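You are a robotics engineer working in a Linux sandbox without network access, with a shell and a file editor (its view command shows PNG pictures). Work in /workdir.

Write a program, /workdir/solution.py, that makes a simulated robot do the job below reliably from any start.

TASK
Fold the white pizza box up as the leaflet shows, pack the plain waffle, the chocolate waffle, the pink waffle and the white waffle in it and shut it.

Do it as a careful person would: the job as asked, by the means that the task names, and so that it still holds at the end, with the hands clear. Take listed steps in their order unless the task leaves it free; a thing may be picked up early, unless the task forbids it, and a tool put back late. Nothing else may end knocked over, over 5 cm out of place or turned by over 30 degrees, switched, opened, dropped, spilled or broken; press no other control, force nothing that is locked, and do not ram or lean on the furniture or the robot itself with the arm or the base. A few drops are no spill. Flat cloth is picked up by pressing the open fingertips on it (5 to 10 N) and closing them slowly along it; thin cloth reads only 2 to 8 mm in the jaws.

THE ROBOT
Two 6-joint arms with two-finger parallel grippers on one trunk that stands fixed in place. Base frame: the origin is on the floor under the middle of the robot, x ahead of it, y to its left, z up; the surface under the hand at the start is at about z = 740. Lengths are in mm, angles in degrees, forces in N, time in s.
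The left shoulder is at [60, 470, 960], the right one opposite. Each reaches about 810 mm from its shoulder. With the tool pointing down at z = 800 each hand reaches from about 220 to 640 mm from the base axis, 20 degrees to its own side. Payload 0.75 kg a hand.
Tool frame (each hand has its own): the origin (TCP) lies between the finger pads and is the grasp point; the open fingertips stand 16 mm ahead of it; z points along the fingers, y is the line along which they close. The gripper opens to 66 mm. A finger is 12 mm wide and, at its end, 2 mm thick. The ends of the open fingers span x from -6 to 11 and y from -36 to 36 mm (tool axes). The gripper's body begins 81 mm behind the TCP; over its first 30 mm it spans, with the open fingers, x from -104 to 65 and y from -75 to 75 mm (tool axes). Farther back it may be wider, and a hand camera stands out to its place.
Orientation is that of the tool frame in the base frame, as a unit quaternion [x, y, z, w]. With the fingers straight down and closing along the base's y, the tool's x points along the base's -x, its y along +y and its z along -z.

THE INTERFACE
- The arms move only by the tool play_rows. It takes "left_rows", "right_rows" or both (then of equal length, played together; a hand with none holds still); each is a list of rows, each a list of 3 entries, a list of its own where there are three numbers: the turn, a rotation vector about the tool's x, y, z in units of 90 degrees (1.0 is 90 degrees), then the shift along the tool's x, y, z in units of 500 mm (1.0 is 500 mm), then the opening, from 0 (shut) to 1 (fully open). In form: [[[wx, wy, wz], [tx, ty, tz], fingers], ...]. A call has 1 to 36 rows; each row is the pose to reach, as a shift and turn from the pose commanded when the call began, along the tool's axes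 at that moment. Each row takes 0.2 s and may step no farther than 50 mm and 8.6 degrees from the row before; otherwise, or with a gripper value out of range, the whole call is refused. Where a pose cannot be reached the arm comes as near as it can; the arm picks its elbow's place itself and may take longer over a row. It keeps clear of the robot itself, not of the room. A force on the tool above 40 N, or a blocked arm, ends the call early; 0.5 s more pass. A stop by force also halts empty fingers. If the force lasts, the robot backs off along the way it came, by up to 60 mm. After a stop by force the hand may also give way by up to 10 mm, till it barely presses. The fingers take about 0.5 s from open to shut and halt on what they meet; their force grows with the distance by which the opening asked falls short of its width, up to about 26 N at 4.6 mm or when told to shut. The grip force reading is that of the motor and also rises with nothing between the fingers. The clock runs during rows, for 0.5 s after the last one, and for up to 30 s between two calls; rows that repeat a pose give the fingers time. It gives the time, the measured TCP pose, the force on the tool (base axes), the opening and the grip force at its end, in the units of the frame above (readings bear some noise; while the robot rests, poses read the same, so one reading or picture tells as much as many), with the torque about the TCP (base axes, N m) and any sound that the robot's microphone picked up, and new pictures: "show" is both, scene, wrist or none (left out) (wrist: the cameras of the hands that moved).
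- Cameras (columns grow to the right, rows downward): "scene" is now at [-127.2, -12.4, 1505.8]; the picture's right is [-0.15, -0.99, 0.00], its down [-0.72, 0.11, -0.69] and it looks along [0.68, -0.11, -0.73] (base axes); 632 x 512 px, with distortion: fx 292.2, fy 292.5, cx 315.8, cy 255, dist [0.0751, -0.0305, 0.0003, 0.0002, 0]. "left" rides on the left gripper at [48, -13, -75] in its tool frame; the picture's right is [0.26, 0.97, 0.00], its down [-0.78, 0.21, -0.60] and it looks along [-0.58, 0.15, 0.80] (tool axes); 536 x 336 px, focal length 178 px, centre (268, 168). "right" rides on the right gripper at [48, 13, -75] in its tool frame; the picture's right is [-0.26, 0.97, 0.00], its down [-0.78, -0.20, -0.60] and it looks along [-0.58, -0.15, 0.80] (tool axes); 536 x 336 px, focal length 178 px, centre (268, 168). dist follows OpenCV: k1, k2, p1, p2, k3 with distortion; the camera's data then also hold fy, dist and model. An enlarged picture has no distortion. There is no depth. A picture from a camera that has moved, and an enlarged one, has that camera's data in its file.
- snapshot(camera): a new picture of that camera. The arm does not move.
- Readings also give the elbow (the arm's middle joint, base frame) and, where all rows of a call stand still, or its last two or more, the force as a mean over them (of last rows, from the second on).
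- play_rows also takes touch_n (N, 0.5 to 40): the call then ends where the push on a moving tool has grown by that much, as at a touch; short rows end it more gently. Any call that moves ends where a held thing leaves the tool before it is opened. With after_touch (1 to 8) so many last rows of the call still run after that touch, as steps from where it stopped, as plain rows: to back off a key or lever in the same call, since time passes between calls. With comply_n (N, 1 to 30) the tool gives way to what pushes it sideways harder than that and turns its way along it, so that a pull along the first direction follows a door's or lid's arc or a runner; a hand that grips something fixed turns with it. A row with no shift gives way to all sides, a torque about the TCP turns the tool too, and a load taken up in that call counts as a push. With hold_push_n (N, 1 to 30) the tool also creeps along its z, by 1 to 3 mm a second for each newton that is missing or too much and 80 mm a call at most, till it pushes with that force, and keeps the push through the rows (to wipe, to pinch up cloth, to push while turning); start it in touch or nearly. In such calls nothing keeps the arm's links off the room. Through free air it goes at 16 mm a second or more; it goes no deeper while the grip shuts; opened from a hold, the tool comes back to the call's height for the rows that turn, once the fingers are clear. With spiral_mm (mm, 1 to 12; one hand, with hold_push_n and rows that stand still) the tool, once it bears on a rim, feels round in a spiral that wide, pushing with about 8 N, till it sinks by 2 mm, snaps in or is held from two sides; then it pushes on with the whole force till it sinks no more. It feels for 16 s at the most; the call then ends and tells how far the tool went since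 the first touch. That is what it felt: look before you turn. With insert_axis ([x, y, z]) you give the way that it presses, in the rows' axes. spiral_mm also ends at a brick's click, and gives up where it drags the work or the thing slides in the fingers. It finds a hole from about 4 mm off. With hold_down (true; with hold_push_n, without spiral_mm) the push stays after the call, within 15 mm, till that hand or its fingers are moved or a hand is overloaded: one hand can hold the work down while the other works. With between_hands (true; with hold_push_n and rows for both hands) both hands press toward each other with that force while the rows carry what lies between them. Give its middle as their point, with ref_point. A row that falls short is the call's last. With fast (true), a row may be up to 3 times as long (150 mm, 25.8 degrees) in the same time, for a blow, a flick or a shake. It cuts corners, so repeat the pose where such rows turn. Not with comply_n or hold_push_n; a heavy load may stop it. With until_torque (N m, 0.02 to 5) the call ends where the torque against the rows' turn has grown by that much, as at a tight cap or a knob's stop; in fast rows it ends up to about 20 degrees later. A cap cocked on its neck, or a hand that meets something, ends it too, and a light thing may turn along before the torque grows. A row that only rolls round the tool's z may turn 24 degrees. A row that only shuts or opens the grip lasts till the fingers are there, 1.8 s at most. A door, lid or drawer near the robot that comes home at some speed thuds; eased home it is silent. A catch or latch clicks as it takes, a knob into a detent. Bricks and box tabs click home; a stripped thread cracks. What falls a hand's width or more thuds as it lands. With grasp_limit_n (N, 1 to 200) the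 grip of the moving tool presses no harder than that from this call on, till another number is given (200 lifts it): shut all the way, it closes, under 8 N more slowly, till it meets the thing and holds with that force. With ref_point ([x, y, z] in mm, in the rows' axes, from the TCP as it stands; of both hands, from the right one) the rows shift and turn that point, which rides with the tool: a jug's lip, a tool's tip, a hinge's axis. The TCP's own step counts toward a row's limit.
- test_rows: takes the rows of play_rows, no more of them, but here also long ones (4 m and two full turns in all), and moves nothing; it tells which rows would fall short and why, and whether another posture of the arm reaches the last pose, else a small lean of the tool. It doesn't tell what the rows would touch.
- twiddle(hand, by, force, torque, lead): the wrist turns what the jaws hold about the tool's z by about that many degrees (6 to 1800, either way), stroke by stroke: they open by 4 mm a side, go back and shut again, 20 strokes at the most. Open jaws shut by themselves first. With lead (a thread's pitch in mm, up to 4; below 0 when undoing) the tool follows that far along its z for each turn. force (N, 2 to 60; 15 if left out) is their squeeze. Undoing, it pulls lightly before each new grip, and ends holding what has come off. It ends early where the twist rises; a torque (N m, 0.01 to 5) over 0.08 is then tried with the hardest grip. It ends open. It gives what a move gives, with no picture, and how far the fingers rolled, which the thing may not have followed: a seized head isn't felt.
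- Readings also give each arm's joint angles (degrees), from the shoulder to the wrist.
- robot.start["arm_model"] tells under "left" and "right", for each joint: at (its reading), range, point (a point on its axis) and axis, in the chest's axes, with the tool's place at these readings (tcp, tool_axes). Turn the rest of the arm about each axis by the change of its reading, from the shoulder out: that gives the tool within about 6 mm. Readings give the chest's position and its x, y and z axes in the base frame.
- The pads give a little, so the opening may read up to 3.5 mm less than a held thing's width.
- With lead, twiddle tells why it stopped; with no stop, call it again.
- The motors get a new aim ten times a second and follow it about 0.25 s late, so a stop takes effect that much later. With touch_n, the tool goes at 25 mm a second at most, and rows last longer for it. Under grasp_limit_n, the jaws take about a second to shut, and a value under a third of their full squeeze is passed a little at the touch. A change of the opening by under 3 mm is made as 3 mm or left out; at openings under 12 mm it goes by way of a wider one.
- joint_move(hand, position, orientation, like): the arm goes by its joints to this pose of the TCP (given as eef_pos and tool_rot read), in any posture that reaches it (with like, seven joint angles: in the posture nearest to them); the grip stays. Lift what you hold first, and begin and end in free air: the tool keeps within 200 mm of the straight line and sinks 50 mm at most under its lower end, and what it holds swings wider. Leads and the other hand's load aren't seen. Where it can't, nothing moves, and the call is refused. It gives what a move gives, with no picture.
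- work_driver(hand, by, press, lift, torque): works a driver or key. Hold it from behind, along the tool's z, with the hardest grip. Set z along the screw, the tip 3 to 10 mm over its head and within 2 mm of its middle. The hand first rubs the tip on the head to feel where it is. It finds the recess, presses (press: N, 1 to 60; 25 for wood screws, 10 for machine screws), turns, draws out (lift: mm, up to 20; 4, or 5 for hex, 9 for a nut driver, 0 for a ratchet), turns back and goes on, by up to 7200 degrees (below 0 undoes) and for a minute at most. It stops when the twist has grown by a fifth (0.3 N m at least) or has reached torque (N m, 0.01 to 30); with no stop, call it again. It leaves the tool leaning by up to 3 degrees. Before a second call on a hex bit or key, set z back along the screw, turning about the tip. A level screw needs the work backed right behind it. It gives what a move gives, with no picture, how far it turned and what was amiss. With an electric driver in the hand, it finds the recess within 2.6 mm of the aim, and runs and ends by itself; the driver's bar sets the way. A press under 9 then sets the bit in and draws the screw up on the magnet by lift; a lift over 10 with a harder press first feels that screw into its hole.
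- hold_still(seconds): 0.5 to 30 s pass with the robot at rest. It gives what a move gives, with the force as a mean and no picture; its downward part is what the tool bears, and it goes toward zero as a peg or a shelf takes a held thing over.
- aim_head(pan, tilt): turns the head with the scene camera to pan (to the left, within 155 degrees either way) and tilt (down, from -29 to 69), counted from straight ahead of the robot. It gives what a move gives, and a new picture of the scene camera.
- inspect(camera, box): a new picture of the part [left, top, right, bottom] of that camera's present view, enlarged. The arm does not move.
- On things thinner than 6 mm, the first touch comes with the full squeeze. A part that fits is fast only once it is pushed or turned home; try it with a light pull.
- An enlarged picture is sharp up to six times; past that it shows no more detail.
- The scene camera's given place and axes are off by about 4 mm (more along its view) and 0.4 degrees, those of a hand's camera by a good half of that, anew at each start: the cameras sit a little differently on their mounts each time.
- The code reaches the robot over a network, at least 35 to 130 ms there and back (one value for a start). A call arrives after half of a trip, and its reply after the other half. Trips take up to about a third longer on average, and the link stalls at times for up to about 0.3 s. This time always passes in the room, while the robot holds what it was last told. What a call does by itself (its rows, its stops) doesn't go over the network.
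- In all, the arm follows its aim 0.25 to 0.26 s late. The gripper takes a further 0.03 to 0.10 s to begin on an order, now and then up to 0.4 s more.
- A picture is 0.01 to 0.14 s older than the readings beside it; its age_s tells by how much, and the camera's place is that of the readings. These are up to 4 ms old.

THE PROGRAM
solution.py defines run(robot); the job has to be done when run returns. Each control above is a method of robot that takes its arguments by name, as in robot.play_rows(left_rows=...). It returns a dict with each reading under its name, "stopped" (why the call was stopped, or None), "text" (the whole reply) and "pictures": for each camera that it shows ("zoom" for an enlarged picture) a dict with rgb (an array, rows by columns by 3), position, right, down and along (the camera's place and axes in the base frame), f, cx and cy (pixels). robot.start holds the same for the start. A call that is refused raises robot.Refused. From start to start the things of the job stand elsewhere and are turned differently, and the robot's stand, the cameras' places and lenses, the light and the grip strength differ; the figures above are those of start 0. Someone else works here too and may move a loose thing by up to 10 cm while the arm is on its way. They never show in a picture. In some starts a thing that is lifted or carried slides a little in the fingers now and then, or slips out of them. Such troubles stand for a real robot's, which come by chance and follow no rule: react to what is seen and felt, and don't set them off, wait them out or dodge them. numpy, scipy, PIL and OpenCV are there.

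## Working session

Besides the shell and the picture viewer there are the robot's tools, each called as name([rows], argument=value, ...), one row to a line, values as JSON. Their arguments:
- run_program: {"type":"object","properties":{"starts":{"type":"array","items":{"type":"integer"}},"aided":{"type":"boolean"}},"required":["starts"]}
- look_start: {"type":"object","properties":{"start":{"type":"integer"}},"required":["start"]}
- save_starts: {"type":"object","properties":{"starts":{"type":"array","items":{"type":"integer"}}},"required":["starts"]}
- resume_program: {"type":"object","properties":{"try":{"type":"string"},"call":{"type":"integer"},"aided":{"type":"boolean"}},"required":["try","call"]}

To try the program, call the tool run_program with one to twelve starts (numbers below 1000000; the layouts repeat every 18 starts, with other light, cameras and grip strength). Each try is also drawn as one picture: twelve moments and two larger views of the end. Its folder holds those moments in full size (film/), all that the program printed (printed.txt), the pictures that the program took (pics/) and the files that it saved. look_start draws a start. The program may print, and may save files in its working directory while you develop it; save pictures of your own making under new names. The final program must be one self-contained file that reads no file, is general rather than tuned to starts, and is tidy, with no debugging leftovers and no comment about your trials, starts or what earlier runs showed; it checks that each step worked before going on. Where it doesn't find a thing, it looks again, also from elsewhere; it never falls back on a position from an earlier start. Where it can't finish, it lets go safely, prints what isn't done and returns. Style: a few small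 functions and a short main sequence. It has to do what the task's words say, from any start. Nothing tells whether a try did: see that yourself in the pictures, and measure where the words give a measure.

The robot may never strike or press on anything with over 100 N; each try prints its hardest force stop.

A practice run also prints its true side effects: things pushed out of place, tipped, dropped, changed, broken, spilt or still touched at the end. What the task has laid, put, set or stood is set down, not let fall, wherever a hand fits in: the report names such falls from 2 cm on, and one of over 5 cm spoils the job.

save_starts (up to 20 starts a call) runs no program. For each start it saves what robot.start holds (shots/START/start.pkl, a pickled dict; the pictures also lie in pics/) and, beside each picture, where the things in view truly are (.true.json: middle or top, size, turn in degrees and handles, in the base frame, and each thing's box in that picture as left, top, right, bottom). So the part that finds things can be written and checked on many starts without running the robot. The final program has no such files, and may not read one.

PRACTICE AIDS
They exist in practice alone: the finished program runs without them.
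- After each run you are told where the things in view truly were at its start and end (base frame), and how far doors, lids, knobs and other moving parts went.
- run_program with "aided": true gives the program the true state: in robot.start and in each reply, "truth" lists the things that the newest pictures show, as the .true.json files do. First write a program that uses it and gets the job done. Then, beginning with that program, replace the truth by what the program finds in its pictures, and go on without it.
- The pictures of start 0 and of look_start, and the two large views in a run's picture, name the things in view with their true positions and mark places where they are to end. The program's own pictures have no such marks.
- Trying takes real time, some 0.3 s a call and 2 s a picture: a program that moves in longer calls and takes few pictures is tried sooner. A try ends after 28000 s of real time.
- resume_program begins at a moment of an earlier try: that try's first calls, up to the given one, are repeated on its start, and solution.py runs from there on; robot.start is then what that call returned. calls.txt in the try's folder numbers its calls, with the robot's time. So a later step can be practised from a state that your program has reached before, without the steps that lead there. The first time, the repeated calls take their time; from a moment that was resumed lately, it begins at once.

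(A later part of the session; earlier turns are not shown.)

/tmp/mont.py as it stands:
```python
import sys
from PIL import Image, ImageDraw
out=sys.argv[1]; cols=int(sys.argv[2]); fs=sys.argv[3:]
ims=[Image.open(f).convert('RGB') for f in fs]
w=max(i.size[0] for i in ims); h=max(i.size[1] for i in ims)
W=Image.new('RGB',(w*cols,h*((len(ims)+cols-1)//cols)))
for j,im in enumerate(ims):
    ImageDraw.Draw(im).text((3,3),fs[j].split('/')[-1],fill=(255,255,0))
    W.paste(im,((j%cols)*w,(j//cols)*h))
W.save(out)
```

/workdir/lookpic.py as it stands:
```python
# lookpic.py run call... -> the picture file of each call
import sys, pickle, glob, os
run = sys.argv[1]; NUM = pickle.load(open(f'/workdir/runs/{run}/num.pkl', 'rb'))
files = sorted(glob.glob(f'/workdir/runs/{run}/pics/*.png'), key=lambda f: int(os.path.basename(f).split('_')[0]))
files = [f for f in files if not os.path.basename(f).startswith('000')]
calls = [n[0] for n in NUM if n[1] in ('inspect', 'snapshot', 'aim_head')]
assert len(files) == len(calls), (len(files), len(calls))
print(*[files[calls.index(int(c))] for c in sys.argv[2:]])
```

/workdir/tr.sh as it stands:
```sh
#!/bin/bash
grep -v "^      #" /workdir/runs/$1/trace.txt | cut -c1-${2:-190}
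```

```bash
cd /workdir; awk '/shut the lid/{f=1} f{print}' runs/070_start62/trace.txt | cut -c1-190; echo; awk '/shut the lid/{f=1} f{print}' runs/070_start64/trace.txt | cut -c1-150 | tail -27
```

```text
STAGE 1_0 call 697 t=1365 shut the lid
    cost easiest tuck_lid 0 [0, -1]
    cost easiest from_behind 0 [0, -90]
      #698 1368s joint come_down<tuck_lid R tip[ 335.8 -194.8  943.4] F[-5. -3.  0.] w57.7 
      #699 1372s play_ come_down<tuck_lid R tip[ 366.2 -141.6  800.6] F[2. 0. 2.] w0.0 
      #700 1373s play_ come_down<tuck_lid R tip[ 367.1 -140.3  793.4] F[-2. -1.  2.] w0.0 
      #701 1374s play_ press<tuck_lid R tip[ 367.8 -140.   793.2] F[1. 2. 4.] w0.0 
      #702 1375s play_ press<tuck_lid R tip[ 367.7 -140.3  793. ] F[4. 6. 8.] w0.0 
      #703 1377s joint come_down<tuck_lid L tip[325.6 283.6 948.1] F[-0.  0.  2.] w32.2 
      #704 1381s play_ come_down<tuck_lid L tip[361.6 238.4 787.2] F[-3.  0.  2.] w0.0 
      #705 1382s play_ come_down<tuck_lid L tip[364.3 237.8 779.9] F[-3.  0.  4.] w0.0 
      #706 1384s play_ tuck_lid<act L tip[365.4 187.2 779.4] F[-2.  1.  1.] w0.0 
      #707 1386s play_ carry<tuck_lid L tip[365.6 151.1 844.7] F[ 1.  0. -3.] w0.0 
      #708 1388s play_ carry<tuck_lid L tip[366.5  83.7 880.8] F[-4.  4.  2.] w0.0 
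      #709 1390s play_ carry<tuck_lid L tip[367.2  43.2 863.4] F[-2.  5.  2.] w0.0 
      #710 1392s play_ carry<tuck_lid L tip[367.9  11.4 849.5] F[-3.  4.  2.] w0.0 
      #711 1393s play_ carry<tuck_lid L tip[373.9 -18.  840.2] F[-3.  8.  3.] w0.0 
      #712 1394s play_ carry<tuck_lid L tip[371.3 -34.8 828.9] F[-1.  7.  5.] w0.0 
      #713 1396s play_ carry<tuck_lid L tip[370.1 -39.  822.7] F[-4.  9.  6.] w0.0 
      #714 1397s play_ carry<tuck_lid L tip[370.2 -39.  822.6] F[-2.  6.  8.] w0.0 
      #715 1400s play_ tuck_lid<act R tip[ 366.7 -122.2  865.2] F[-4. -3.  2.] w38.0 
      #716 1401s play_ carry<tuck_lid R tip[ 369.2 -118.6  848.5] F[-1. -3.  3.] w38.0 
      #717 1403s play_ carry<tuck_lid R tip[ 368.8 -118.3  848.3] F[ 5.  2. -3.] w38.0 
      #718 1407s play_ tuck_lid<act L tip[367.1  20.7 776.2] F[-4.  3.  3.] w0.0 
      #719 1408s play_ carry<tuck_lid L tip[366.9  18.1 778.5] F[0. 4. 1.] w0.0 R tip[ 368.1 -112.4  840.8] F[-4. -5.  3.] w38.3 
      #720 1409s play_ carry<tuck_lid L tip[366.2  18.4 779. ] F[-0.  1.  0.] w0.0 R tip[ 367.7 -104.9  838.8] F[-4. -6.  3.] w38.3 
      #721 1410s play_ carry<tuck_lid L tip[367.9  16.9 780.8] F[-0.  3. -4.] w0.0 R tip[ 368.7 -103.2  828.9] F[-1. -4.  4.] w37.1 
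      #722 1412s play_ carry<tuck_lid L tip[360.8  16.6 779. ] F[ 5. -4. -5.] w0.0 R tip[ 366.1 -106.7  819.5] F[2. 0. 4.] w37.1 
      #723 1413s play_ carry<tuck_lid L tip[364.8  16.7 780.8] F[ 1. -1. -1.] w0.0 R tip[ 366.1 -109.5  811.9] F[ 1. -1.  1.] w38.0 
   STOP #723 ['carry', 'tuck_lid'] stopped in row 3 (right hand): the held thing left the tool; the commanded pose is now the measured one
      #724 1415s play_ carry<tuck_lid L tip[365.3  17.  778.3] F[ 1. -0.  0.] w0.0 R tip[ 366.4 -109.2  811. ] F[ 1. -1. -0.] w35.7 
   STOP #724 ['carry', 'tuck_lid'] stopped in row 1 (right hand): the held thing left the tool; the commanded pose is now the measured one
  TROUBLE Slip stopped in row 1 (right hand): the held thing left the tool; the commanded pose is now the measured one @ act>tuck_lid>carry>play>check
      #725 1416s play_ let_go<let_go R tip[ 366.4 -109.2  811. ] F[-0. -1.  0.] w35.7 
      #726 1417s play_ let_go<let_go R tip[ 367.2 -109.   811.5] F[ 2. -1.  1.] w49.9 
      #727 1418s play_ let_go<let_go R tip[ 367.1 -109.   811.6] F[0. 1. 1.] w66.0 
      #728 1419s play_ let_go<let_go R tip[ 364.5 -125.4  835.1] F[ 5.  4. -4.] w66.0 
      #729 1422s play_ rise<let_go R tip[ 343.  -170.2  940.5] F[ 5.  4. -0.] w65.8 
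      #730 1422s play_ let_go<let_go L tip[365.5  17.4 778. ] F[ 0.  0. -0.] w0.0 
      #731 1424s play_ let_go<let_go L tip[363.9  40.4 795. ] F[ 4. -4. -5.] w0.0 
      #732 1427s play_ rise<let_go L tip[346.2  84.  929.6] F[ 3. -4. -3.] w0.0 
      #733 1429s joint park<let_go L tip[292.7 397.6 995.6] F[ 4. -1.  1.] w0.0 
      #734 1430s joint park<let_go R tip[ 293.  -397.7  996.7] F[4. 1. 2.] w65.8 
      #735 1430s inspe sighting<sighting 
  LOOK #735 0.54 [363.4 -49.8 360.5] front=90 ledge=80 liner=100 back=93 lid=92 flap=88 rs=89 rfe=88 rbe=86 rw=103 ls=89 lfe=88 lbe=86 lw=87 | off [ 2.4 35.2 -0.5] 
      #736 1430s inspe sighting<sighting 
  LOOK #736 0.53 [363.3 -49.5 360.5] front=90 ledge=80 liner=100 back=94 lid=92 flap=88 rs=89 rfe=88 rbe=86 rw=103 ls=89 lfe=88 lbe=86 lw=87 | off [ 2.3 35.5 -0.5] 
      #737 1436s aim_h look<achieve 
      #738 1436s inspe sighting<sighting 
  LOOK #738 wide 0.48 [365.4 -49.6 360.3] front=90 ledge=80 liner=100 back=93 lid=40 flap=80 rs=89 rfe=88 rbe=86 rw=103 ls=89 lfe=88 lbe=85 lw=97 | off [ 4.4 35.4 -0.7] 
      #739 1436s inspe sighting<sighting 
  LOOK #739 0.55 [363.4 -49.5 360.5] front=90 ledge=80 liner=100 back=94 lid=92 flap=88 rs=89 rfe=88 rbe=86 rw=103 ls=89 lfe=88 lbe=86 lw=87 | off [ 2.4 35.5 -0.5] 
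      #740 1453s aim_h look<achieve 
      #741 1453s inspe sighting<sighting 
  LOOK #741 wide 0.46 [ 368.5 -165.3  363.1] front=90 ledge=80 liner=100 back=73 lid=80 flap=73 rs=89 rfe=88 rbe=71 rw=115 ls=89 lfe=88 lbe=67 lw=90 | off [  7.5 -80.3   2.1] 
      #742 1453s inspe sighting<sighting 
  LOOK #742 0.32 [ 367.5 -162.5  362.3] front=90 ledge=80 liner=100 back=77 lid=64 flap=77 rs=89 rfe=88 rbe=73 rw=115 ls=89 lfe=88 lbe=71 lw=80 | off [  6.5 -77.5   1.3] 
      #743 1470s aim_h look<achieve 
      #744 1470s inspe sighting<sighting 
  LOOK #744 wide 0.39 [334.2 -94.2 360.5] floor=28 front=90 ledge=80 liner=100 back=56 lid=64 flap=64 rs=89 rfe=88 rbe=85 rw=103 ls=89 lfe=88 lbe=84 lw=101 | off [-26.8  -9.2  -0.5] 
      #745 1470s inspe sighting<sighting 
  LOOK #745 0.33 [335.  -97.7 361.1] floor=55 front=90 ledge=80 liner=100 back=77 lid=72 flap=82 rs=89 rfe=88 rbe=85 rw=103 ls=89 lfe=88 lbe=84 lw=105 | off [-26.  -12.7   0.1] 
END t=1470 calls=745 retries=['get right side off x2', 'get left side off x2', 'fold right front ear x2', 'get liner off table x2', 'get right wing off x2', 'get left wing off x2', 'pack all

      #644 1228s play_ carry<tuck_lid L tip[376.2 -11.8 841.6] F[-3.  7.  3.] w0.0 
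      #645 1229s play_ carry<tuck_lid L tip[375.8 -27.2 828.1] F[-3.  6.  4.] w0.0 
      #646 1230s play_ carry<tuck_lid L tip[374.4 -32.6 821.7] F[-2.  6.  5.] w0.0 
      #647 1231s play_ carry<tuck_lid L tip[373.5 -33.5 822.1] F[2. 3. 3.] w0.0 
      #648 1234s play_ tuck_lid<act R tip[ 369.3 -116.9  864.9] F[-5. -3.  1.] w37.8 
      #649 1236s play_ carry<tuck_lid R tip[ 371.1 -113.3  849.6] F[-1. -4.  2.] w37.8 
      #650 1237s play_ carry<tuck_lid R tip[ 371.2 -111.8  849.5] F[ 2. -1.  4.] w37.8 
      #651 1241s play_ tuck_lid<act L tip[370.4  25.9 776.3] F[-4.  3.  3.] w0.0 
      #652 1242s play_ carry<tuck_lid L tip[370.8  22.4 779.4] F[ 2.  0. -4.] w0.0 R tip[ 370.2 -108.   842.1] F[-4. -4.  3.] w38.1 
      #653 1243s play_ carry<tuck_lid L tip[367.9  23.4 778.9] F[ 5. -1.  1.] w0.0 R tip[369.8 -99.6 837.8] F[-4. -6.  3.] w38.1 
      #654 1244s play_ carry<tuck_lid L tip[368.9  22.5 780. ] F[0. 3. 0.] w0.0 R tip[370.8 -96.4 830. ] F[ 0. -4.  4.] w35.6 
      #655 1245s play_ carry<tuck_lid L tip[367.9  22.4 779.8] F[-0.  1. -4.] w0.0 R tip[ 367.7 -100.9  818.2] F[ 1. -1.  5.] w36.0 
      #656 1246s play_ carry<tuck_lid L tip[367.5  22.6 779.5] F[ 1. -1. -3.] w0.0 R tip[ 367.5 -104.4  810.5] F[ 1. -1.  4.] w36.0 
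      #657 1248s play_ carry<tuck_lid L tip[372.2  33.9 771.3] F[ 1. -2.  2.] w0.0 R tip[ 370.6 -121.1  807. ] F[-4. -2.  1.] w44.0 
      #658 1249s play_ carry<tuck_lid L tip[372.6  26.1 779.6] F[ 1. -1. -4.] w0.0 R tip[ 371.2 -125.4  801.4] F[-5. -3.  2.] w47.4 
      #659 1250s play_ carry<tuck_lid L tip[371.9  27.4 777.2] F[-1.  0.  2.] w0.0 R tip[ 371.2 -127.4  787.7] F[-4. -6.  2.] w50.2 
      #660 1251s play_ carry<tuck_lid L tip[370.5  27.  775.9] F[ 1. -1.  2.] w0.0 R tip[ 370.5 -123.8  787.8] F[-2. -2.  1.] w50.2 
      #661 1252s play_ tuck_lid<act L tip[370.2  51.9 776.4] F[ 3. -4. -5.] w0.0 
      #662 1255s play_ rise<tuck_lid L tip[349.4  95.3 930.6] F[ 5. -5. -2.] w0.0 
      #663 1258s play_ rise<tuck_lid R tip[ 347.  -166.6  926.8] F[ 4.  3. -1.] w50.2 
      #664 1259s joint park<look L tip[292.4 397.6 995.9] F[ 3. -2.  1.] w0.0 
      #665 1261s joint park<look R tip[ 292.9 -397.7  997.1] F[3. 2. 2.] w50.2 
      #666 1261s inspe sighting<sighting 
  LOOK #666 0.63 [365.4 -62.4 359.3] front=90 ledge=80 liner=100 back=88 lid=92 flap=96 rs=89 rfe=88 rbe=81 rw=104 ls=89 lfe=88 lbe=84 lw=115 | off [ 
      #667 1261s inspe sighting<sighting 
  LOOK #667 0.63 [365.2 -62.4 359.4] front=90 ledge=80 liner=100 back=88 lid=92 flap=97 rs=89 rfe=88 rbe=81 rw=104 ls=89 lfe=88 lbe=80 lw=118 | off [ 
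END t=1261 calls=667 retries=['get left side off x2', 'get right side off x2', 'get left wing off x2', 'pack all waffles x4']
```

```bash
cd /workdir; cat t2.py; cat t4.py; cat looks.py; python3 mont.py /tmp/m.png 2 $(python3 lookpic.py 070_start62 735) $(python3 lookpic.py 070_start64 666); ./tr.sh 070_start58 | awk '/lock the front/{f=1} f{print}' | cut -c1-170 | grep -v "cost \|sight" | head -70
```

```text
import sys; sys.argv=['x']; exec(open('looks.py').read())
import os
SHUT={"back": 88, "lid": 92, "flap": 88}
def padded(v,n=150):
    v=copy.copy(v)
    for k in ('light','paleness'): setattr(v,k,np.pad(getattr(v,k),n,mode='edge'))
    v.rgb=np.pad(v.rgb,((n,n),(n,n),(0,0)),mode='edge'); v.centre=v.centre+n; v.size=v.size+2*n; return v
for r in sorted(glob.glob('runs/0[56][789]_start*')):
    if os.path.exists(r+'/trace.txt') and 'shut the lid' in open(r+'/trace.txt').read():
        ds=dataset(r[5:]); k=[i for i,d in enumerate(ds) if 'shut' in d['goal']][0]
        prior=ds[k-1]['old'].folded(**LOCKED)
        for d,name in ((ds[k],'shut'),(ds[k-1],'open')):
            s,sh=sighting(Fake(padded(d['view'])),prior.folded(**SHUT),AJAR+[SHUT],16,6)
            print(r[5:],name,round(sh,2),s.pose-prior.pose,folded({k:s.folds[k] for k in ('back','lid','flap')}),end=' | ')
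        print()
import sys; runs=sys.argv[1:]; sys.argv=['x']; exec(open('looks.py').read())
for run in runs:
    ds=dataset(run); k0=[i for i,d in enumerate(ds) if d['old'].locked()][0]; rng=np.random.default_rng(0); box=ds[k0]["old"].folded(**LOCKED,lid=0); out=[]
    for d in ds[k0+1:]:
        if 'shut' in d['goal'] or 'lock' in d['goal'] or d['share']<.3: continue
        news={k:v for k,v in d['old'].folds.items() if ('wing' in k or k in ('flap','back')) and (abs(v-box.folds[k])>25 or (abs(box.folds[k])<4 and v>8))}
        prior = Box(d['old'].pose + rng.uniform(-1, 1, 3) * (6, 6, 2), **box.folds|news)
        box, share = sighting(Fake(d['view']), prior, (), 16, 6)
        diff = {k: v for k, v in box.folds.items() if abs(v - d['old'].folds[k]) > 6 and k not in LOCKED}
        out.append(share)
        if diff or share<.7 or np.abs(box.pose - d['old'].pose).max()>2: print('  ',d['call'], d['goal'][:22], f"{d['share']:.2f}->{share:.2f}", box.pose - d['old'].pose, ' '.join(f"{short(k)}:{d['old'].folds[k]:.0f}>{v:.0f}" for k, v in diff.items()), d['off'])
    print(run,np.round(out,2).tolist())
"""Offline replay of sightings: python3 looks.py run..."""
import sys, pickle, re, json, glob, time, numpy as np
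from PIL import Image
exec(''.join(open(f).read() for f in sorted(glob.glob('/workdir/src/*.py'))))
np.set_printoptions(precision=1, suppress=True, linewidth=200)
short = lambda k: ''.join(w[0] for w in k.split()) if ' ' in k else k
LONG = {short(k): k for k in PANELS}
def folded(f): return ' '.join(f"{short(k)}={v:.0f}" for k, v in f.items() if abs(v) > 1.5)
def picture(f):
    j = json.load(open(f[:-3] + 'json')); j['rgb'] = np.array(Image.open(f).convert('RGB')); return j
def dataset(run):
    d = f'/workdir/runs/{run}/'; S = pickle.load(open(sorted(glob.glob(d + 'st*.pkl'))[0], 'rb'))
    NUM = pickle.load(open(d + 'num.pkl', 'rb')); zooms = dict(zip([n[0] for n in NUM if n[1] == 'inspect'], sorted(glob.glob(d + 'pics/*_zoom.png'), key=lambda f: int(f.split('/')[-1][:-9]))))
    scenes = dict(zip([n[0] for n in NUM if n[1] == 'aim_head'], sorted(glob.glob(d + 'pics/*_scene.png'))[1:]))
    goal, out, skip = '', [], False
    for l in open(d + 'trace.txt'):
        m = re.match(r'STAGE \S+ call \d+ t=\d+ (.*)', l)
        if m: goal, skip = m.group(1), False
        m = re.match(r'  LOOK #(\d+) (wide )?(\S+) \[(.*?)\] (.*)\| off (.*)', l)
        if m and not skip:
            k = int(m.group(1)); axes = View(picture(scenes[max(c for c in scenes if c < k)])).axes
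            view = View(picture(zooms[k])).nudged((S['rig']['head_error'] @ axes.T).ravel())
            folds = {LONG[a]: float(b) for a, b in (x.split('=') for x in m.group(5).split())}
            out.append(dict(call=k, goal=goal, view=view, old=Box(vec(*map(float, m.group(4).split())), **folds), share=float(m.group(3)), off=m.group(6), file=zooms[k])); skip = bool(goal)
    return out
def overlay(view, box, name):
    im = np.ascontiguousarray(cv2.resize(view.rgb, None, fx=2, fy=2)); _, _, at, across = outline(view, box)
    for p, c in zip(at, contrast(view, at, across, 2)): cv2.circle(im, (int(2 * p[0] + .5), int(2 * p[1] + .5)), 1, (0, 255, 0) if c > .5 else (255, 0, 0), -1)
    Image.fromarray(im).save(name)
def guesses_for(goal):
    m = re.match(r'get the (.*) off', goal)
    if m: return [{m.group(1): a} for a in range(0, 40, 4)]
    m = re.match(r'fold the (.*)', goal)
    if m: return outcomes(m.group(1))
    return [LOCKED] + LOOSE if 'front wall' in goal else AJAR if 'back wall' in goal else AJAR + [{"back": 88, "lid": 92, "flap": 88}] if 'shut' in goal else ()
class Fake:
    def __init__(s, v): s.v = v
    def zoom(s, *a): return s.v
def replay(run, first=0, quiet=False):
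    rng = np.random.default_rng(0); box = None; out = []
    for d in dataset(run)[first:]:
        t = time.process_time(); prior = Box(d['old'].pose + rng.uniform(-1, 1, 3) * (6, 6, 2), **(box or d['old']).folds)
        box, share = sighting(Fake(d['view']), prior, guesses_for(d['goal']), 16, 6); out.append((d, box))
        diff = {k: v for k, v in box.folds.items() if abs(v - d['old'].folds[k]) > 4}
        if diff or share < .7 or not quiet: print(d['call'], d['goal'][:22], f"{d['share']:.2f}->{share:.2f}", box.pose - d['old'].pose, ' '.join(f"{short(k)}:{d['old'].folds[k]:.0f}>{v:.0f}" for k, v in diff.items()), d['off'].split(']')[-1], f'{time.process_time() - t:.1f}s')
    return out
if __name__ == '__main__' and sys.argv[0].endswith('looks.py'):
    for run in sys.argv[1:]: print('==', run); replay(run, quiet=True)
STAGE 1_0 call 287 t=537 lock the front wall
STAGE 2_0 call 287 t=537 get the liner off the table
STAGE 3_0 call 287 t=537 move the box
  LOOK #298 0.88 [422.  125.2 181.9] rs=87 rfe=91 rbe=83 ls=89 lfe=87 lbe=86 | off [ 5.  -1.8 -0.1] 
  LOOK #311 0.87 [419.6 119.1 182.7] liner=15 rs=87 rfe=91 rbe=83 ls=88 lfe=87 lbe=86 | off [ 4.6 -0.9 -0.3] 
STAGE 2_1 call 311 t=584 get the liner off the table
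  LOOK #324 0.88 [417.5 111.  182.7] liner=23 rs=87 rfe=91 rbe=83 ls=88 lfe=87 lbe=85 | off [ 4.5 -1.  -0.3] 
   STOP #347 ['carry', 'roll_over'] stopped in row 3 (left hand): the force on the tool passed its limit at 40 N (the readings are from after the 
  TROUBLE Trouble stopped in row 3 (left hand): the force on the tool passed its limit at 40 N (the readings are from after the stop); the @ act>roll_over>carry>play>chec
  LOOK #358 0.81 [417.6 107.3 182.4] front=23 ledge=10 liner=74 rs=76 rfe=78 rbe=83 ls=80 lfe=86 lbe=86 | off [ 5.6 -1.7 -0.6] 
STAGE 1_1 call 358 t=671 lock the front wall
STAGE 2_0 call 358 t=671 square the sides
  LOOK #369 0.85 [419.9 124.3 181.8] front=19 ledge=10 liner=75 rs=86 rfe=86 rbe=83 ls=80 lfe=86 lbe=86 | off [ 4.9 -1.7 -0.2] liner=34
STAGE 2_1 call 369 t=691 square the sides
  LOOK #380 0.82 [422.7 124.6 181.9] front=18 ledge=10 liner=76 rs=85 rfe=86 rbe=83 ls=89 lfe=86 lbe=86 | off [ 5.7 -1.4 -0.1] liner=35
   STOP #406 ['carry', 'roll_over'] stopped in row 3 (left hand): the held thing left the tool; the commanded pose is now the measured one
   STOP #407 ['carry', 'roll_over'] stopped in row 4 (left hand): the held thing left the tool; the commanded pose is now the measured one
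  TROUBLE Slip stopped in row 4 (left hand): the held thing left the tool; the commanded pose is now the measured one @ act>roll_over>carry>play>check
  LOOK #418 0.87 [421.7 129.5 182.4] front=49 ledge=30 liner=65 rs=85 rfe=86 rbe=83 ls=89 lfe=86 lbe=85 | off [ 4.7 -1.5 -0.6] 
STAGE 1_2 call 418 t=769 lock the front wall
  TROUBLE Trouble the front wall has not rolled over @ act>roll_over
  LOOK #457 0.78 [423.3 126.6 181.4] front=7 ledge=30 liner=73 rs=85 rfe=86 rbe=83 ls=89 lfe=86 lbe=86 | off [ 5.3 -1.4 -0.6] 
STAGE 1_3 call 457 t=834 lock the front wall
STAGE 2_0 call 457 t=834 get the liner off the table
   STOP #465 ['pinch_up', 'act'] stopped in row 1 (left hand): the force on the tool passed its limit at 47 N (the readings are from after the 
  TROUBLE Trouble stopped in row 1 (left hand): the force on the tool passed its limit at 47 N (the readings are from after the stop); the @ act>pinch_up>grip>check
  LOOK #471 0.77 [424.6 116.3 181.3] front=5 ledge=30 liner=12 rs=85 rfe=86 rbe=83 ls=89 lfe=86 lbe=86 | off [ 5.6 -1.7 -0.7] 
STAGE 2_1 call 471 t=857 get the liner off the table
  TROUBLE Trouble the finger has missed the edge @ act>pinch_up
  LOOK #484 0.78 [425.7 105.2 181.2] ledge=30 liner=12 rs=85 rfe=85 rbe=83 ls=89 lfe=86 lbe=86 | off [ 4.7 -1.8 -0.8] 
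STAGE 2_2 call 484 t=881 get the liner off the table
STAGE 3_0 call 484 t=881 move the box
  LOOK #495 0.76 [420.7 124.1 181.5] ledge=30 liner=12 rs=86 rfe=86 rbe=83 ls=89 lfe=86 lbe=86 | off [ 5.7 -1.9 -0.5] 
  LOOK #508 0.22 [418.2 130.4 184.7] ledge=30 liner=20 rs=81 rfe=88 rbe=86 ls=85 lfe=89 lbe=83 | off [-2.8 47.4  0.7] 
  LOOK #509 0.23 [420.6 129.4 184.3] ledge=30 liner=10 rs=79 rfe=87 rbe=85 ls=87 lfe=87 lbe=82 | off [-0.4 46.4  0.3] 
  LOOK #511 wide 0.81 [426.5  81.7 183.8] ledge=30 liner=31 rs=77 rfe=69 rbe=83 ls=91 lfe=85 lbe=86 | off [ 5.5 -1.3 -0.2] 
  LOOK #512 0.82 [426.   81.6 183.8] ledge=30 liner=23 rs=77 rfe=69 rbe=83 ls=89 lfe=86 lbe=86 | off [ 5.  -1.4 -0.2] 
STAGE 2_0 call 512 t=928 move the box
  LOOK #523 0.79 [420.7 120.5 181.1] ledge=30 liner=20 rs=84 rfe=77 rbe=83 ls=89 lfe=86 lbe=85 | off [ 4.7 -1.5  0.1] 
  TROUBLE Trouble the front wall has not rolled over @ act>roll_over
  LOOK #562 0.90 [421.7 119.2 180.6] front=39 ledge=10 liner=43 rs=83 rfe=82 rbe=83 ls=88 lfe=86 lbe=85 | off [ 5.7 -1.8 -0.4] 
STAGE 1_4 call 562 t=1016 lock the front wall
   STOP #585 ['carry', 'roll_over'] stopped in row 3 (left hand): the held thing left the tool; the commanded pose is now the measured one
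   STOP #589 ['carry', 'roll_over'] stopped in row 2 (left hand): the held thing left the tool; the commanded pose is now the measured one
   TEXT #607 ['click_tabs', 'act'] heard: click, click
  LOOK #614 0.79 [419.  124.2 177.7] front=90 ledge=80 liner=100 rs=89 rfe=88 rbe=83 ls=89 lfe=88 lbe=86 | off [ 4.  -1.8 -0.3] 
STAGE 1_0 call 614 t=1101 get the right wing off the table
  LOOK #627 0.77 [424.9 123.6 178.7] front=90 ledge=80 liner=100 rs=89 rfe=88 rbe=83 rw=20 ls=89 lfe=88 lbe=86 | off [ 4.9 -1.4 -0.3] 
STAGE 1_0 call 627 t=1131 get the left wing off the table
STAGE 2_0 call 627 t=1131 move the box
  LOOK #638 0.75 [385.3 126.7 180.4] front=90 ledge=80 liner=100 rs=89 rfe=88 rbe=83 rw=20 ls=89 lfe=88 lbe=85 | off [ 4.3 -1.3 -0.6] 
  LOOK #651 0.73 [381.2 126.8 176.6] front=90 ledge=80 liner=100 rs=89 rfe=88 rbe=83 rw=21 ls=89 lfe=88 lbe=86 lw=14 | off [ 4.2 -1.2 -0.4] 
  LOOK #652 0.73 [381.4 126.8 176.6] front=90 ledge=80 liner=100 rs=89 rfe=88 rbe=83 rw=20 ls=89 lfe=88 lbe=86 lw=14 | off [ 4.4 -1.2 -0.4] 
STAGE 1_1 call 652 t=1178 get the left wing off the table
  LOOK #665 0.76 [378.4 127.3 174.2] front=90 ledge=80 liner=100 rs=89 rfe=88 rbe=83 rw=15 ls=89 lfe=88 lbe=85 lw=27 | off [ 4.4 -1.7  0.2] 
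STAGE 1_0 call 665 t=1206 get the flap off the table
  LOOK #678 0.76 [379.5 134.8 173.8] front=90 ledge=80 liner=100 flap=17 rs=89 rfe=88 rbe=82 rw=14 ls=89 lfe=88 lbe=85 lw=27 | off [ 4.5 -1.2 -0.2] 
STAGE 1_0 call 678 t=1236 raise the back wall
  LOOK #697 0.79 [379.2 137.1 174.4] front=90 ledge=80 liner=100 back=34 flap=21 rs=89 rfe=88 rbe=84 rw=21 ls=89 lfe=88 lbe=86 lw=29 | off [ 4.2 -0.9 -0.6] 
STAGE 1_0 call 697 t=1276 fold the right wing
STAGE 2_0 call 697 t=1276 move the box
  LOOK #708 0.87 [436.1 124.8 179.3] floor=34 front=90 ledge=80 liner=100 back=34 flap=20 rs=89 rfe=88 rbe=85 rw=21 ls=89 lfe=88 lbe=86 lw=28 | off [ 3.1 11.8  0.3] 
  LOOK #733 0.83 [436.  125.4 179.4] floor=32 front=90 ledge=80 liner=100 back=32 flap=19 rs=89 rfe=88 rbe=85 rw=95 ls=89 lfe=88 lbe=86 lw=30 | off [ 4.  10.4  0.4] 
STAGE 1_0 call 733 t=1349 fold the left wing
STAGE 2_0 call 733 t=1349 move the box
  LOOK #744 0.84 [386.2 126.1 180.4] floor=32 front=90 ledge=80 liner=100 back=33 flap=19 rs=89 rfe=88 rbe=85 rw=94 ls=89 lfe=88 lbe=86 lw=27 | off [ 3.2 11.1 -0.6] 
  LOOK #769 0.83 [386.4 126.1 180.4] floor=33 front=90 ledge=80 liner=100 back=33 flap=19 rs=89 rfe=88 rbe=85 rw=95 ls=89 lfe=88 lbe=86 lw=99 | off [ 3.4 11.1  0.4] 
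STAGE 1_0 call 769 t=1420 fold the flap
  LOOK #792 0.74 [386.8 126.5 180.2] front=90 ledge=80 liner=100 back=28 flap=70 rs=89 rfe=88 rbe=83 rw=93 ls=89 lfe=88 lbe=85 lw=99 | off [ 3.8 -1.5  0.2] 
  LOOK #793 0.73 [387.2 126.3 180.2] front=90 ledge=80 liner=100 back=27 flap=71 rs=89 rfe=88 rbe=83 rw=94 ls=89 lfe=88 lbe=85 lw=98 | off [ 4.2 -1.7  0.2] 
```

View /tmp/m.png

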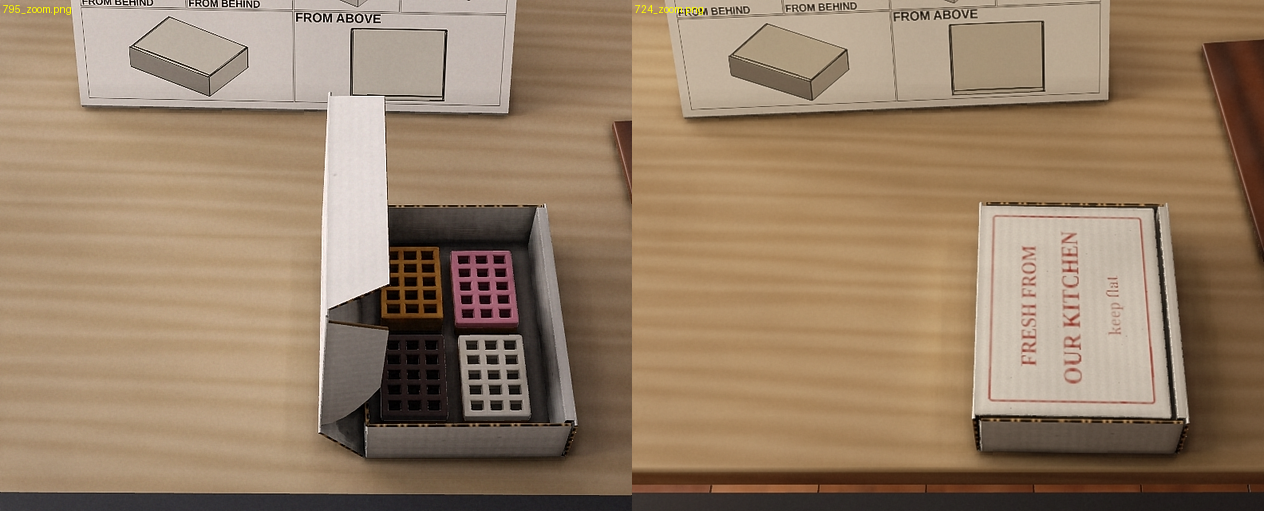

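```bash
cd /workdir; ./tr.sh 070_start58 | awk '/LOOK #793/{f=1} f{print}' | cut -c1-190 | grep -v "sight\|WAFF" | head -40; cat roll_an.py; cat cl_an.py
```

```text
  LOOK #793 0.73 [387.2 126.3 180.2] front=90 ledge=80 liner=100 back=27 flap=71 rs=89 rfe=88 rbe=83 rw=94 ls=89 lfe=88 lbe=85 lw=98 | off [ 4.2 -1.7  0.2] 
STAGE 1_0 call 793 t=1466 move the box
    cost easiest tow 0 ['left', 'right side', 0, 0, -1]
  LOOK #804 0.73 [352.5 112.4 270. ] front=90 ledge=80 liner=100 back=26 flap=69 rs=89 rfe=88 rbe=86 rw=96 ls=89 lfe=88 lbe=88 lw=99 | off [ 5.5 -0.6  0. ] 
  LOOK #805 0.75 [352.2 112.2 270. ] front=90 ledge=80 liner=100 back=27 flap=70 rs=89 rfe=88 rbe=86 rw=97 ls=89 lfe=88 lbe=87 lw=99 | off [ 5.2 -0.8 -0. ] 
STAGE 1_0 call 805 t=1492 move the box
    cost easiest tow 2 ['left', 'front', 0, 0, -1]
  LOOK #816 0.64 [348.   69.7 360. ] front=90 ledge=80 liner=100 back=29 flap=69 rs=89 rfe=88 rbe=83 rw=100 ls=89 lfe=88 lbe=86 lw=97 | off [ 4.  -0.3  0. ] 
  LOOK #817 0.69 [348.3  70.  359.9] front=90 ledge=80 liner=100 back=28 flap=70 rs=89 rfe=88 rbe=84 rw=100 ls=89 lfe=88 lbe=87 lw=97 | off [ 4.3 -0.  -0.1] 
STAGE 1_0 call 817 t=1518 move the box
    cost easiest tow 1 ['right', 'front', 0, 0, -1]
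  LOOK #828 0.20 [363.7 -45.4 365.4] floor=24 front=90 ledge=80 liner=100 back=26 flap=70 rs=89 rfe=88 rbe=84 rw=102 ls=89 lfe=88 lbe=59 lw=89 | off [-3.3 37.6  5.4] 
  LOOK #829 0.17 [363.9 -41.9 365.9] floor=23 front=90 ledge=80 liner=100 back=27 flap=70 rs=89 rfe=88 rbe=84 rw=105 ls=89 lfe=88 lbe=44 lw=87 | off [-3.1 41.1  5.9] 
  LOOK #831 wide 0.60 [371.2 -95.  360.2] floor=32 front=90 ledge=80 liner=100 back=33 flap=73 rs=89 rfe=88 rbe=83 rw=102 ls=89 lfe=88 lbe=86 lw=96 | off [  4.2 -12.    0.2] 
  LOOK #832 0.58 [370.3 -95.4 360. ] floor=32 front=90 ledge=80 liner=100 back=33 flap=71 rs=89 rfe=88 rbe=83 rw=99 ls=89 lfe=88 lbe=86 lw=98 | off [  3.3 -12.4   0. ] 
  LOOK #834 wide 0.64 [372.7 -96.7 360.8] floor=31 front=90 ledge=80 liner=100 back=33 flap=73 rs=89 rfe=88 rbe=83 rw=102 ls=89 lfe=88 lbe=83 lw=96 | off [  5.7 -13.7   0.8] 
  LOOK #835 0.59 [371.  -97.1 360. ] floor=32 front=90 ledge=80 liner=100 back=33 flap=71 rs=89 rfe=88 rbe=83 rw=99 ls=89 lfe=88 lbe=86 lw=98 | off [  4.  -14.1   0. ] 
  LOOK #837 wide 0.65 [368.7 -92.7 359.7] floor=32 front=90 ledge=80 liner=100 back=34 flap=74 rs=89 rfe=88 rbe=85 rw=103 ls=89 lfe=88 lbe=90 lw=96 | off [ 1.7 -9.7 -0.3] 
  LOOK #838 0.58 [368.8 -94.3 359.7] floor=33 front=90 ledge=80 liner=100 back=33 flap=70 rs=89 rfe=88 rbe=83 rw=99 ls=89 lfe=88 lbe=87 lw=98 | off [  1.8 -11.3  -0.3] 
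STAGE 1_1 call 838 t=1576 move the box
    cost easiest tow 2 ['right', 'front', 0, 0, -1]
  TROUBLE Trouble the wall is not between the fingers @ tow
  LOOK #848 0.69 [370.2 -95.5 359.9] front=90 ledge=80 liner=100 back=34 flap=70 rs=89 rfe=88 rbe=83 rw=99 ls=89 lfe=88 lbe=85 lw=96 | off [ 3.2  0.5 -0.1] 
  LOOK #849 0.69 [370.2 -95.3 360. ] front=90 ledge=80 liner=100 back=34 flap=70 rs=89 rfe=88 rbe=83 rw=99 ls=89 lfe=88 lbe=85 lw=96 | off [3.2 0.7 0. ] 
STAGE 1_2 call 849 t=1604 move the box
    cost easiest tow 0 ['right', 'left side', 0, 0, 1]
  LOOK #860 0.65 [371.1 -62.1 359.5] front=90 ledge=80 liner=100 back=33 flap=71 rs=89 rfe=88 rbe=84 rw=99 ls=89 lfe=88 lbe=87 lw=97 | off [ 4.1  1.9 -0.5] 
  LOOK #861 0.65 [371.  -62.2 359.4] front=90 ledge=80 liner=100 back=33 flap=71 rs=89 rfe=88 rbe=83 rw=99 ls=89 lfe=88 lbe=87 lw=97 | off [ 4.   1.8 -0.6] 
STAGE 1_0 call 862 t=1626 pack all the waffles
  LOOK #878 0.65 [371.2 -61.9 359.4] front=90 ledge=80 liner=100 back=33 flap=71 rs=89 rfe=88 rbe=82 rw=99 ls=89 lfe=88 lbe=87 lw=97 | off [ 4.2  2.1 -0.6] 
  LOOK #879 0.63 [371.1 -62.9 359.5] front=90 ledge=80 liner=100 back=33 flap=70 rs=89 rfe=88 rbe=81 rw=99 ls=89 lfe=88 lbe=86 lw=96 | off [ 4.1  1.1 -0.5] 
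STAGE 1_1 call 880 t=1658 pack all the waffles
  LOOK #896 0.69 [370.9 -62.7 359.5] front=90 ledge=80 liner=100 back=33 flap=69 rs=89 rfe=88 rbe=81 rw=100 ls=89 lfe=88 lbe=82 lw=96 | off [ 3.9  0.3 -0.5] 
  LOOK #897 0.69 [370.9 -62.8 359.5] front=90 ledge=80 liner=100 back=33 flap=69 rs=89 rfe=88 rbe=81 rw=99 ls=89 lfe=88 lbe=82 lw=96 | off [ 3.9  0.2 -0.5] 
STAGE 1_2 call 898 t=1689 pack all the waffles
  LOOK #914 0.66 [371.  -63.4 359.3] front=90 ledge=80 liner=100 back=33 flap=69 rs=89 rfe=88 rbe=81 rw=99 ls=89 lfe=88 lbe=82 lw=96 | off [ 4.   0.6 -0.7] 
  LOOK #915 0.66 [370.8 -63.4 359.3] front=90 ledge=80 liner=100 back=33 flap=69 rs=89 rfe=88 rbe=81 rw=99 ls=89 lfe=88 lbe=81 lw=96 | off [ 3.8  0.6 -0.7] 
STAGE 1_3 call 916 t=1720 pack all the waffles
  LOOK #932 0.68 [370.9 -63.5 359.4] front=90 ledge=80 liner=100 back=33 flap=69 rs=89 rfe=88 rbe=81 rw=100 ls=89 lfe=88 lbe=82 lw=96 | off [ 3.9  0.5 -0.6] 
  LOOK #933 0.67 [370.7 -63.5 359.4] front=90 ledge=80 liner=100 back=33 flap=69 rs=89 rfe=88 rbe=81 rw=99 ls=89 lfe=88 lbe=82 lw=96 | off [ 3.7  0.5 -0.6] 
import sys
from q import *
def rolls(run, full=False):
    cur=[]; truth={}
    for l in open(f'runs/{run}/trace.txt'):
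        m=__import__('re').match(r'      #(\d+) .* TRUE (.*)',l)
        if m: truth[int(m.group(1))]=m.group(2)
    for k,c,who,A,r,b in calls(run):
        if c=='play_rows' and (who==['carry','roll_over'] or who[0] in('roll_over','click_tabs')):
            arm=max(A.values(),key=lambda a:-local(b,a.tip())[1]) if who[0]!='click_tabs' else arm
            p,R=arm.pose(); t=sorted((local(b,p+R@fingertip(s,arm.width)) for s in (-1,1)),key=lambda v:-v[1]); F=turn(UP,b.pose[2]).T@arm.force
            o=A['left' if arm.name=='right' else 'right']; ot=local(b,o.tip())
            cur.append((k,who[0][:3],f"{k} {who[0][:3]} w{arm.width:.0f} in({t[0][1]:.0f},{t[0][2]:.0f}) out({t[1][1]:.0f},{t[1][2]:.0f}) F({F[1]:.0f},{F[2]:.0f})"+(f" o{ot} F{o.force[2]:.0f}" if who[0]=='click_tabs' else '')+(' CLICK' if 'click' in r.get('heard','') else ''),arm.width))
    return cur
if __name__=='__main__':
    for run in sys.argv[2:]:
        print('==',run); cur=rolls(run); n=0
        for a,b in zip(cur,[(0,)]+cur):
            if a[0]-b[0]>8: n+=1; print('--')
            if n>int(sys.argv[1]): break
            print(a[2])
import sys
from q import *
for run in sys.argv[1:]:
    rows=[(k,who,{n:(local(b,a.tip()),a.force.copy(),a.width,turn(UP,b.pose[2]).T@a.pose()[1]) for n,a in A.items()},r) for k,c,who,A,r,b in calls(run) if b is not None and c=='play_rows' and who[0]=='click_tabs']
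    out=[]; n=0
    for i,(k,who,S,r) in enumerate(rows):
        pin=max(S,key=lambda a:S[a][2]); o='left' if pin=='right' else 'right'
        if i and k-rows[i-1][0]>3: out.append('\n     '); n+=1
        if n>1: break
        if S[pin][2]>10 and rows[i-1][2][pin][2]<10 and rows[i-2][2][pin][2]<10:
            R=S[o][3]; before=rows[i-1][2][o][0]; wall=rows[i-1][2][pin][0]
            j=next((j for j in range(i,min(i+6,len(rows))) if rows[j][2][o][1][2]<8),None)
            out.append(f"[y{before[1]-wall[1]:+.1f} z{before[2]-droop(R):.1f}>{rows[(j or i+1)-1][2][o][0][2]-droop(R):.1f} F{rows[i-1][2][o][1][2]:.0f} h{wall[2]:.0f}"+(' CLICK%d'%[q-i for q in range(i-3,min(i+4,len(rows))) if 'click' in rows[q][3].get('heard','')][0] if any('click' in x[3].get('heard','') for x in rows[i-3:i+4]) else '')+(' STUCK' if j and rows[j][2][o][1][2]<-6 else '')+']')
        elif 'click' in r.get('heard','') and S[pin][2]<10 and rows[i-1][2][pin][2]<10: out.append('[early CLICK F%.0f]'%S[o][1][2])
    if rows: R=rows[1][2][o][3]; print(run,o[0],'x%.0f'%rows[1][2][o][0][0],'lean%.0f'%np.degrees(np.arccos(-R[2,2])),'xz%.2f yz%.2f xY%.2f'%(R[2,0],R[2,1],R[1,0]),*out)
```

```bash
cd /workdir; ./tr.sh 070_start58 | awk '/LOOK #933/{f=1} f{print}' | cut -c1-210 | grep -v "sight\|WAFF" | head -30; awk '/shut the lid/{f=1} f{print}' runs/070_start58/trace.txt | grep "^      #" | cut -c1-130 | head -24; python3 cl_an.py $(ls runs | grep ^070); for r in $(ls runs | grep ^070); do echo $r $(./tr.sh $r | awk '/lock the front/{f=1} /wing off/{f=0} f' | grep -E "STAGE 1|TROUBLE|heard" | sed -E 's/STAGE 1_(.).*/| try\1/; s/.*TROUBLE (Trouble|Slip) (stopped in row . \(.* hand\):)?//; s/the commanded.*@//; s/\(the readings.*@//; s/TEXT .*heard://' | cut -c1-60); done
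```

```text
  LOOK #933 0.67 [370.7 -63.5 359.4] front=90 ledge=80 liner=100 back=33 flap=69 rs=89 rfe=88 rbe=81 rw=99 ls=89 lfe=88 lbe=82 lw=96 | off [ 3.7  0.5 -0.6] 
STAGE 1_0 call 934 t=1753 shut the lid
    cost easiest tuck_lid 0 [0, -1]
    cost easiest from_behind 0 [0, -90]
  LOOK #968 0.24 [370.9 -46.8 362. ] front=90 ledge=80 liner=100 back=86 lid=92 flap=97 rs=89 rfe=88 rbe=80 rw=99 ls=89 lfe=88 lbe=91 lw=87 | off [ -0.1 126.2   1. ] ledge=34 liner=29
  LOOK #969 0.20 [367.2 -47.4 363.2] front=90 ledge=80 liner=100 back=88 lid=92 flap=89 rs=89 rfe=88 rbe=80 rw=99 ls=89 lfe=88 lbe=91 lw=85 | off [ -3.8 125.6   2.2] ledge=34 liner=29
  LOOK #971 wide 0.42 [ 376.5 -202.2  361.1] front=90 ledge=80 liner=100 back=25 flap=65 rs=89 rfe=88 rbe=78 rw=117 ls=89 lfe=88 lbe=83 lw=98 | off [  5.5 -29.2   0.1] ledge=34 liner=29
  LOOK #972 0.36 [ 376.2 -202.2  361.1] front=90 ledge=80 liner=100 back=25 flap=65 rs=89 rfe=88 rbe=69 rw=131 ls=89 lfe=88 lbe=83 lw=97 | off [  5.2 -29.2   0.1] ledge=34 liner=29
  LOOK #974 wide 0.41 [ 376.9 -204.2  361. ] front=90 ledge=80 liner=100 back=23 flap=69 rs=89 rfe=88 rbe=68 rw=111 ls=89 lfe=88 lbe=83 lw=99 | off [  5.9 -31.2   0. ] ledge=34 liner=29
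  LOOK #975 0.58 [ 376.9 -204.1  361. ] front=90 ledge=80 liner=100 back=90 lid=88 flap=61 rs=89 rfe=88 rbe=65 rw=110 ls=89 lfe=88 lbe=92 lw=109 | off [  5.9 -31.1  -0. ] ledge=34 liner=29
  LOOK #977 wide 0.44 [ 375.6 -200.6  361.1] front=90 ledge=80 liner=100 back=24 flap=69 rs=89 rfe=88 rbe=70 rw=108 ls=89 lfe=88 lbe=82 lw=98 | off [  4.6 -27.6   0.1] ledge=34 liner=29
  LOOK #978 0.51 [ 375.5 -200.8  361. ] front=90 ledge=80 liner=100 back=90 lid=88 flap=57 rs=89 rfe=88 rbe=87 rw=107 ls=89 lfe=88 lbe=92 lw=113 | off [  4.5 -27.8  -0. ] ledge=34 liner=29
END t=1838 calls=978 retries=['get left side off x2', 'get right side off x2', 'get liner off table x2', 'square sides x2', 'get liner off table x3', 'lock front wall x5', 'get left wing off
      #935 1758s joint come_down<tuck_lid R tip[ 337.7 -194.6  957.7] F[-4. -3.  0.] w58.0 
      #936 1762s play_ come_down<tuck_lid R tip[ 367.4 -140.6  802.1] F[2. 0. 3.] w0.0 
      #937 1763s play_ come_down<tuck_lid R tip[ 369.7 -139.1  796.6] F[-4. -3.  6.] w0.0 
      #938 1764s play_ press<tuck_lid R tip[ 369.7 -138.9  796.2] F[-4. -2.  8.] w0.0 
      #939 1766s joint come_down<tuck_lid L tip[336.  276.4 962.6] F[ 0. -0.  2.] w32.2 
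      #940 1770s play_ come_down<tuck_lid L tip[368.9 231.1 804.4] F[1. 1. 2.] w0.0 
      #941 1771s play_ come_down<tuck_lid L tip[374.7 230.8 799.3] F[-2.  1.  2.] w0.0 
      #942 1772s play_ tuck_lid<act L tip[373.2 180.5 799.6] F[-2.  1.  4.] w0.0 
      #943 1774s play_ carry<tuck_lid L tip[373.  126.2 868.7] F[-1.  2. -3.] w0.0 
      #944 1776s play_ carry<tuck_lid L tip[373.5  67.9 873.6] F[-3.  3.  1.] w0.0 
      #945 1778s play_ carry<tuck_lid L tip[371.9  32.8 855.4] F[-4.  5.  3.] w0.0 
      #946 1780s play_ carry<tuck_lid L tip[376.7  -0.3 848.5] F[-4.  7.  2.] w0.0 
      #947 1781s play_ carry<tuck_lid L tip[369.5 -28.5 837.1] F[-3.  5.  2.] w0.0 
      #948 1782s play_ carry<tuck_lid L tip[372.9 -41.6 826.6] F[-4.  6.  6.] w0.0 
      #949 1784s play_ carry<tuck_lid L tip[372.6 -40.4 825.3] F[-1.  3. 11.] w0.0 
      #950 1787s play_ tuck_lid<act R tip[ 368.2 -124.   867.1] F[-4. -4.  1.] w38.2 
      #951 1788s play_ carry<tuck_lid R tip[ 368.3 -116.7  849.1] F[-3. -3.  2.] w38.2 
      #952 1789s play_ carry<tuck_lid R tip[ 368.8 -116.3  849.1] F[-3. -1. -0.] w38.2 
      #953 1793s play_ tuck_lid<act L tip[376.   22.3 778.5] F[-4.  6.  4.] w0.0 
      #954 1794s play_ carry<tuck_lid L tip[375.3  17.3 782.1] F[-0.  3.  3.] w0.0 R tip[ 366.3 -110.   841.4] F[-3. -2.  2.] w38.
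      #955 1796s play_ carry<tuck_lid L tip[368.6  17.5 778.7] F[0. 2. 2.] w0.0 R tip[ 368.4 -102.1  838.3] F[-4. -4.  2.] w38.2 
      #956 1797s play_ carry<tuck_lid L tip[370.   15.2 781. ] F[-4.  5.  4.] w0.0 R tip[ 370.6 -103.7  828.9] F[1. 1. 2.] w38.2 
      #957 1798s play_ carry<tuck_lid L tip[368.3  18.4 777.7] F[2. 0. 3.] w0.0 R tip[ 368.7 -107.3  818.7] F[0. 1. 2.] w38.2 
      #958 1799s play_ carry<tuck_lid L tip[369.9  17.3 778.1] F[-4.  5.  4.] w0.0 R tip[ 370.9 -111.4  810.7] F[1. 1. 2.] w35.1 
070_start52 r x84 lean44 xz0.00 yz0.69 xY-0.60 [y+1.7 z52.6>51.0 F18 h12 CLICK3] [y+2.2 z51.8>51.0 F22 h12 CLICK0]
070_start53 r x86 lean44 xz0.00 yz0.69 xY-0.60 [y+0.7 z54.6>52.0 F16 h12 CLICK0]
070_start54 r x85 lean44 xz0.00 yz0.69 xY-0.66 [y+2.9 z52.8>50.6 F15 h18 CLICK0]
070_start55 l x-85 lean20 xz-0.00 yz0.34 xY1.00 [y-0.2 z54.7>54.3 F18 h17] [y-0.0 z54.3>53.7 F19 h17] [y-0.4 z53.9>53.7 F24 h17] [y+0.5 z53.6>53.6 F17 h18] [y+0.4 z53.6>52.3 F18 h18 CLICK3] [y+1.0 z52.7>52.4 F24 h18 CLICK0]
070_start56 r x86 lean44 xz-0.00 yz0.69 xY-0.64 [y+1.5 z53.3>50.6 F16 h23 CLICK0]
070_start57 r x86 lean50 xz0.01 yz0.77 xY-0.64 [y+2.5 z54.0>52.3 F20 h12 CLICK3] [y+2.2 z52.9>52.3 F23 h12 CLICK0]
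070_start58 r x85 lean50 xz0.00 yz0.77 xY-0.60 [y+1.4 z52.4>50.6 F19 h12 CLICK3] [y+2.2 z51.7>50.6 F23 h12 CLICK0]
070_start59 r x85 lean44 xz0.01 yz0.70 xY-0.61 [y+1.4 z53.5>51.5 F15 h16 CLICK0]
070_start60 r x85 lean44 xz0.00 yz0.69 xY-0.61 [y+1.8 z54.3>53.7 F20 h14] [y+2.1 z53.6>53.6 F24 h14] [y-0.8 z53.9>53.8 F16 h15] [y-0.5 z53.7>52.3 F21 h15 CLICK3] [y-0.3 z53.5>52.3 F26 h15 CLICK0]
070_start62 r x86 lean44 xz-0.00 yz0.69 xY-0.61 [y+1.3 z53.2>51.2 F15 h18 CLICK0]
070_start64 r x85 lean44 xz0.00 yz0.69 xY-0.61 [y+2.0 z54.3>52.2 F17 h19 CLICK0]
070_start68 r x86 lean44 xz0.00 yz0.70 xY-0.63 [y+1.2 z53.5>52.0 F14 h18 CLICK0]
070_start52 | try0 the front wall has not rolled over @ act>roll_over | try1 the finger has missed the edge @ act>pinch_up the card has jammed @ act>roll_over>carry | try2 the force on the tool passed its limit at 40 N act>roll_ov | try3 the held thing left the tool; act>roll_over>carry>play>che | try4 the front wall has not rolled over @ act>roll_over | try5 click, click
070_start53 | try0 the front wall has not rolled over @ act>roll_over | try1 click, click
070_start54 | try0 click, click
070_start55 | try0 the card has jammed @ act>roll_over>carry | try1 click, click a pose is out of reach @ act>click_tabs>rise>move>play>check
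070_start56 | try0 click, click
070_start57 | try0 the front wall has not rolled over @ act>roll_over | try1 click, click
070_start58 | try0 the force on the tool passed its limit at 40 N act>roll_ov | try1 the held thing left the tool; act>roll_over>carry>play>che | try2 the front wall has not rolled over @ act>roll_over | try3 the force on the tool passed its limit at 47 N act>pinch_u the finger has missed the edge @ act>pinch_up the front wall has not rolled over @ act>roll_over | try4 click, click
070_start59 | try0 click, click the force on the tool passed its limit at 40 N act>click_t
070_start60 | try0 click, click
070_start62 | try0 click, click
070_start64 | try0 click, click
070_start68 | try0 click, click
```

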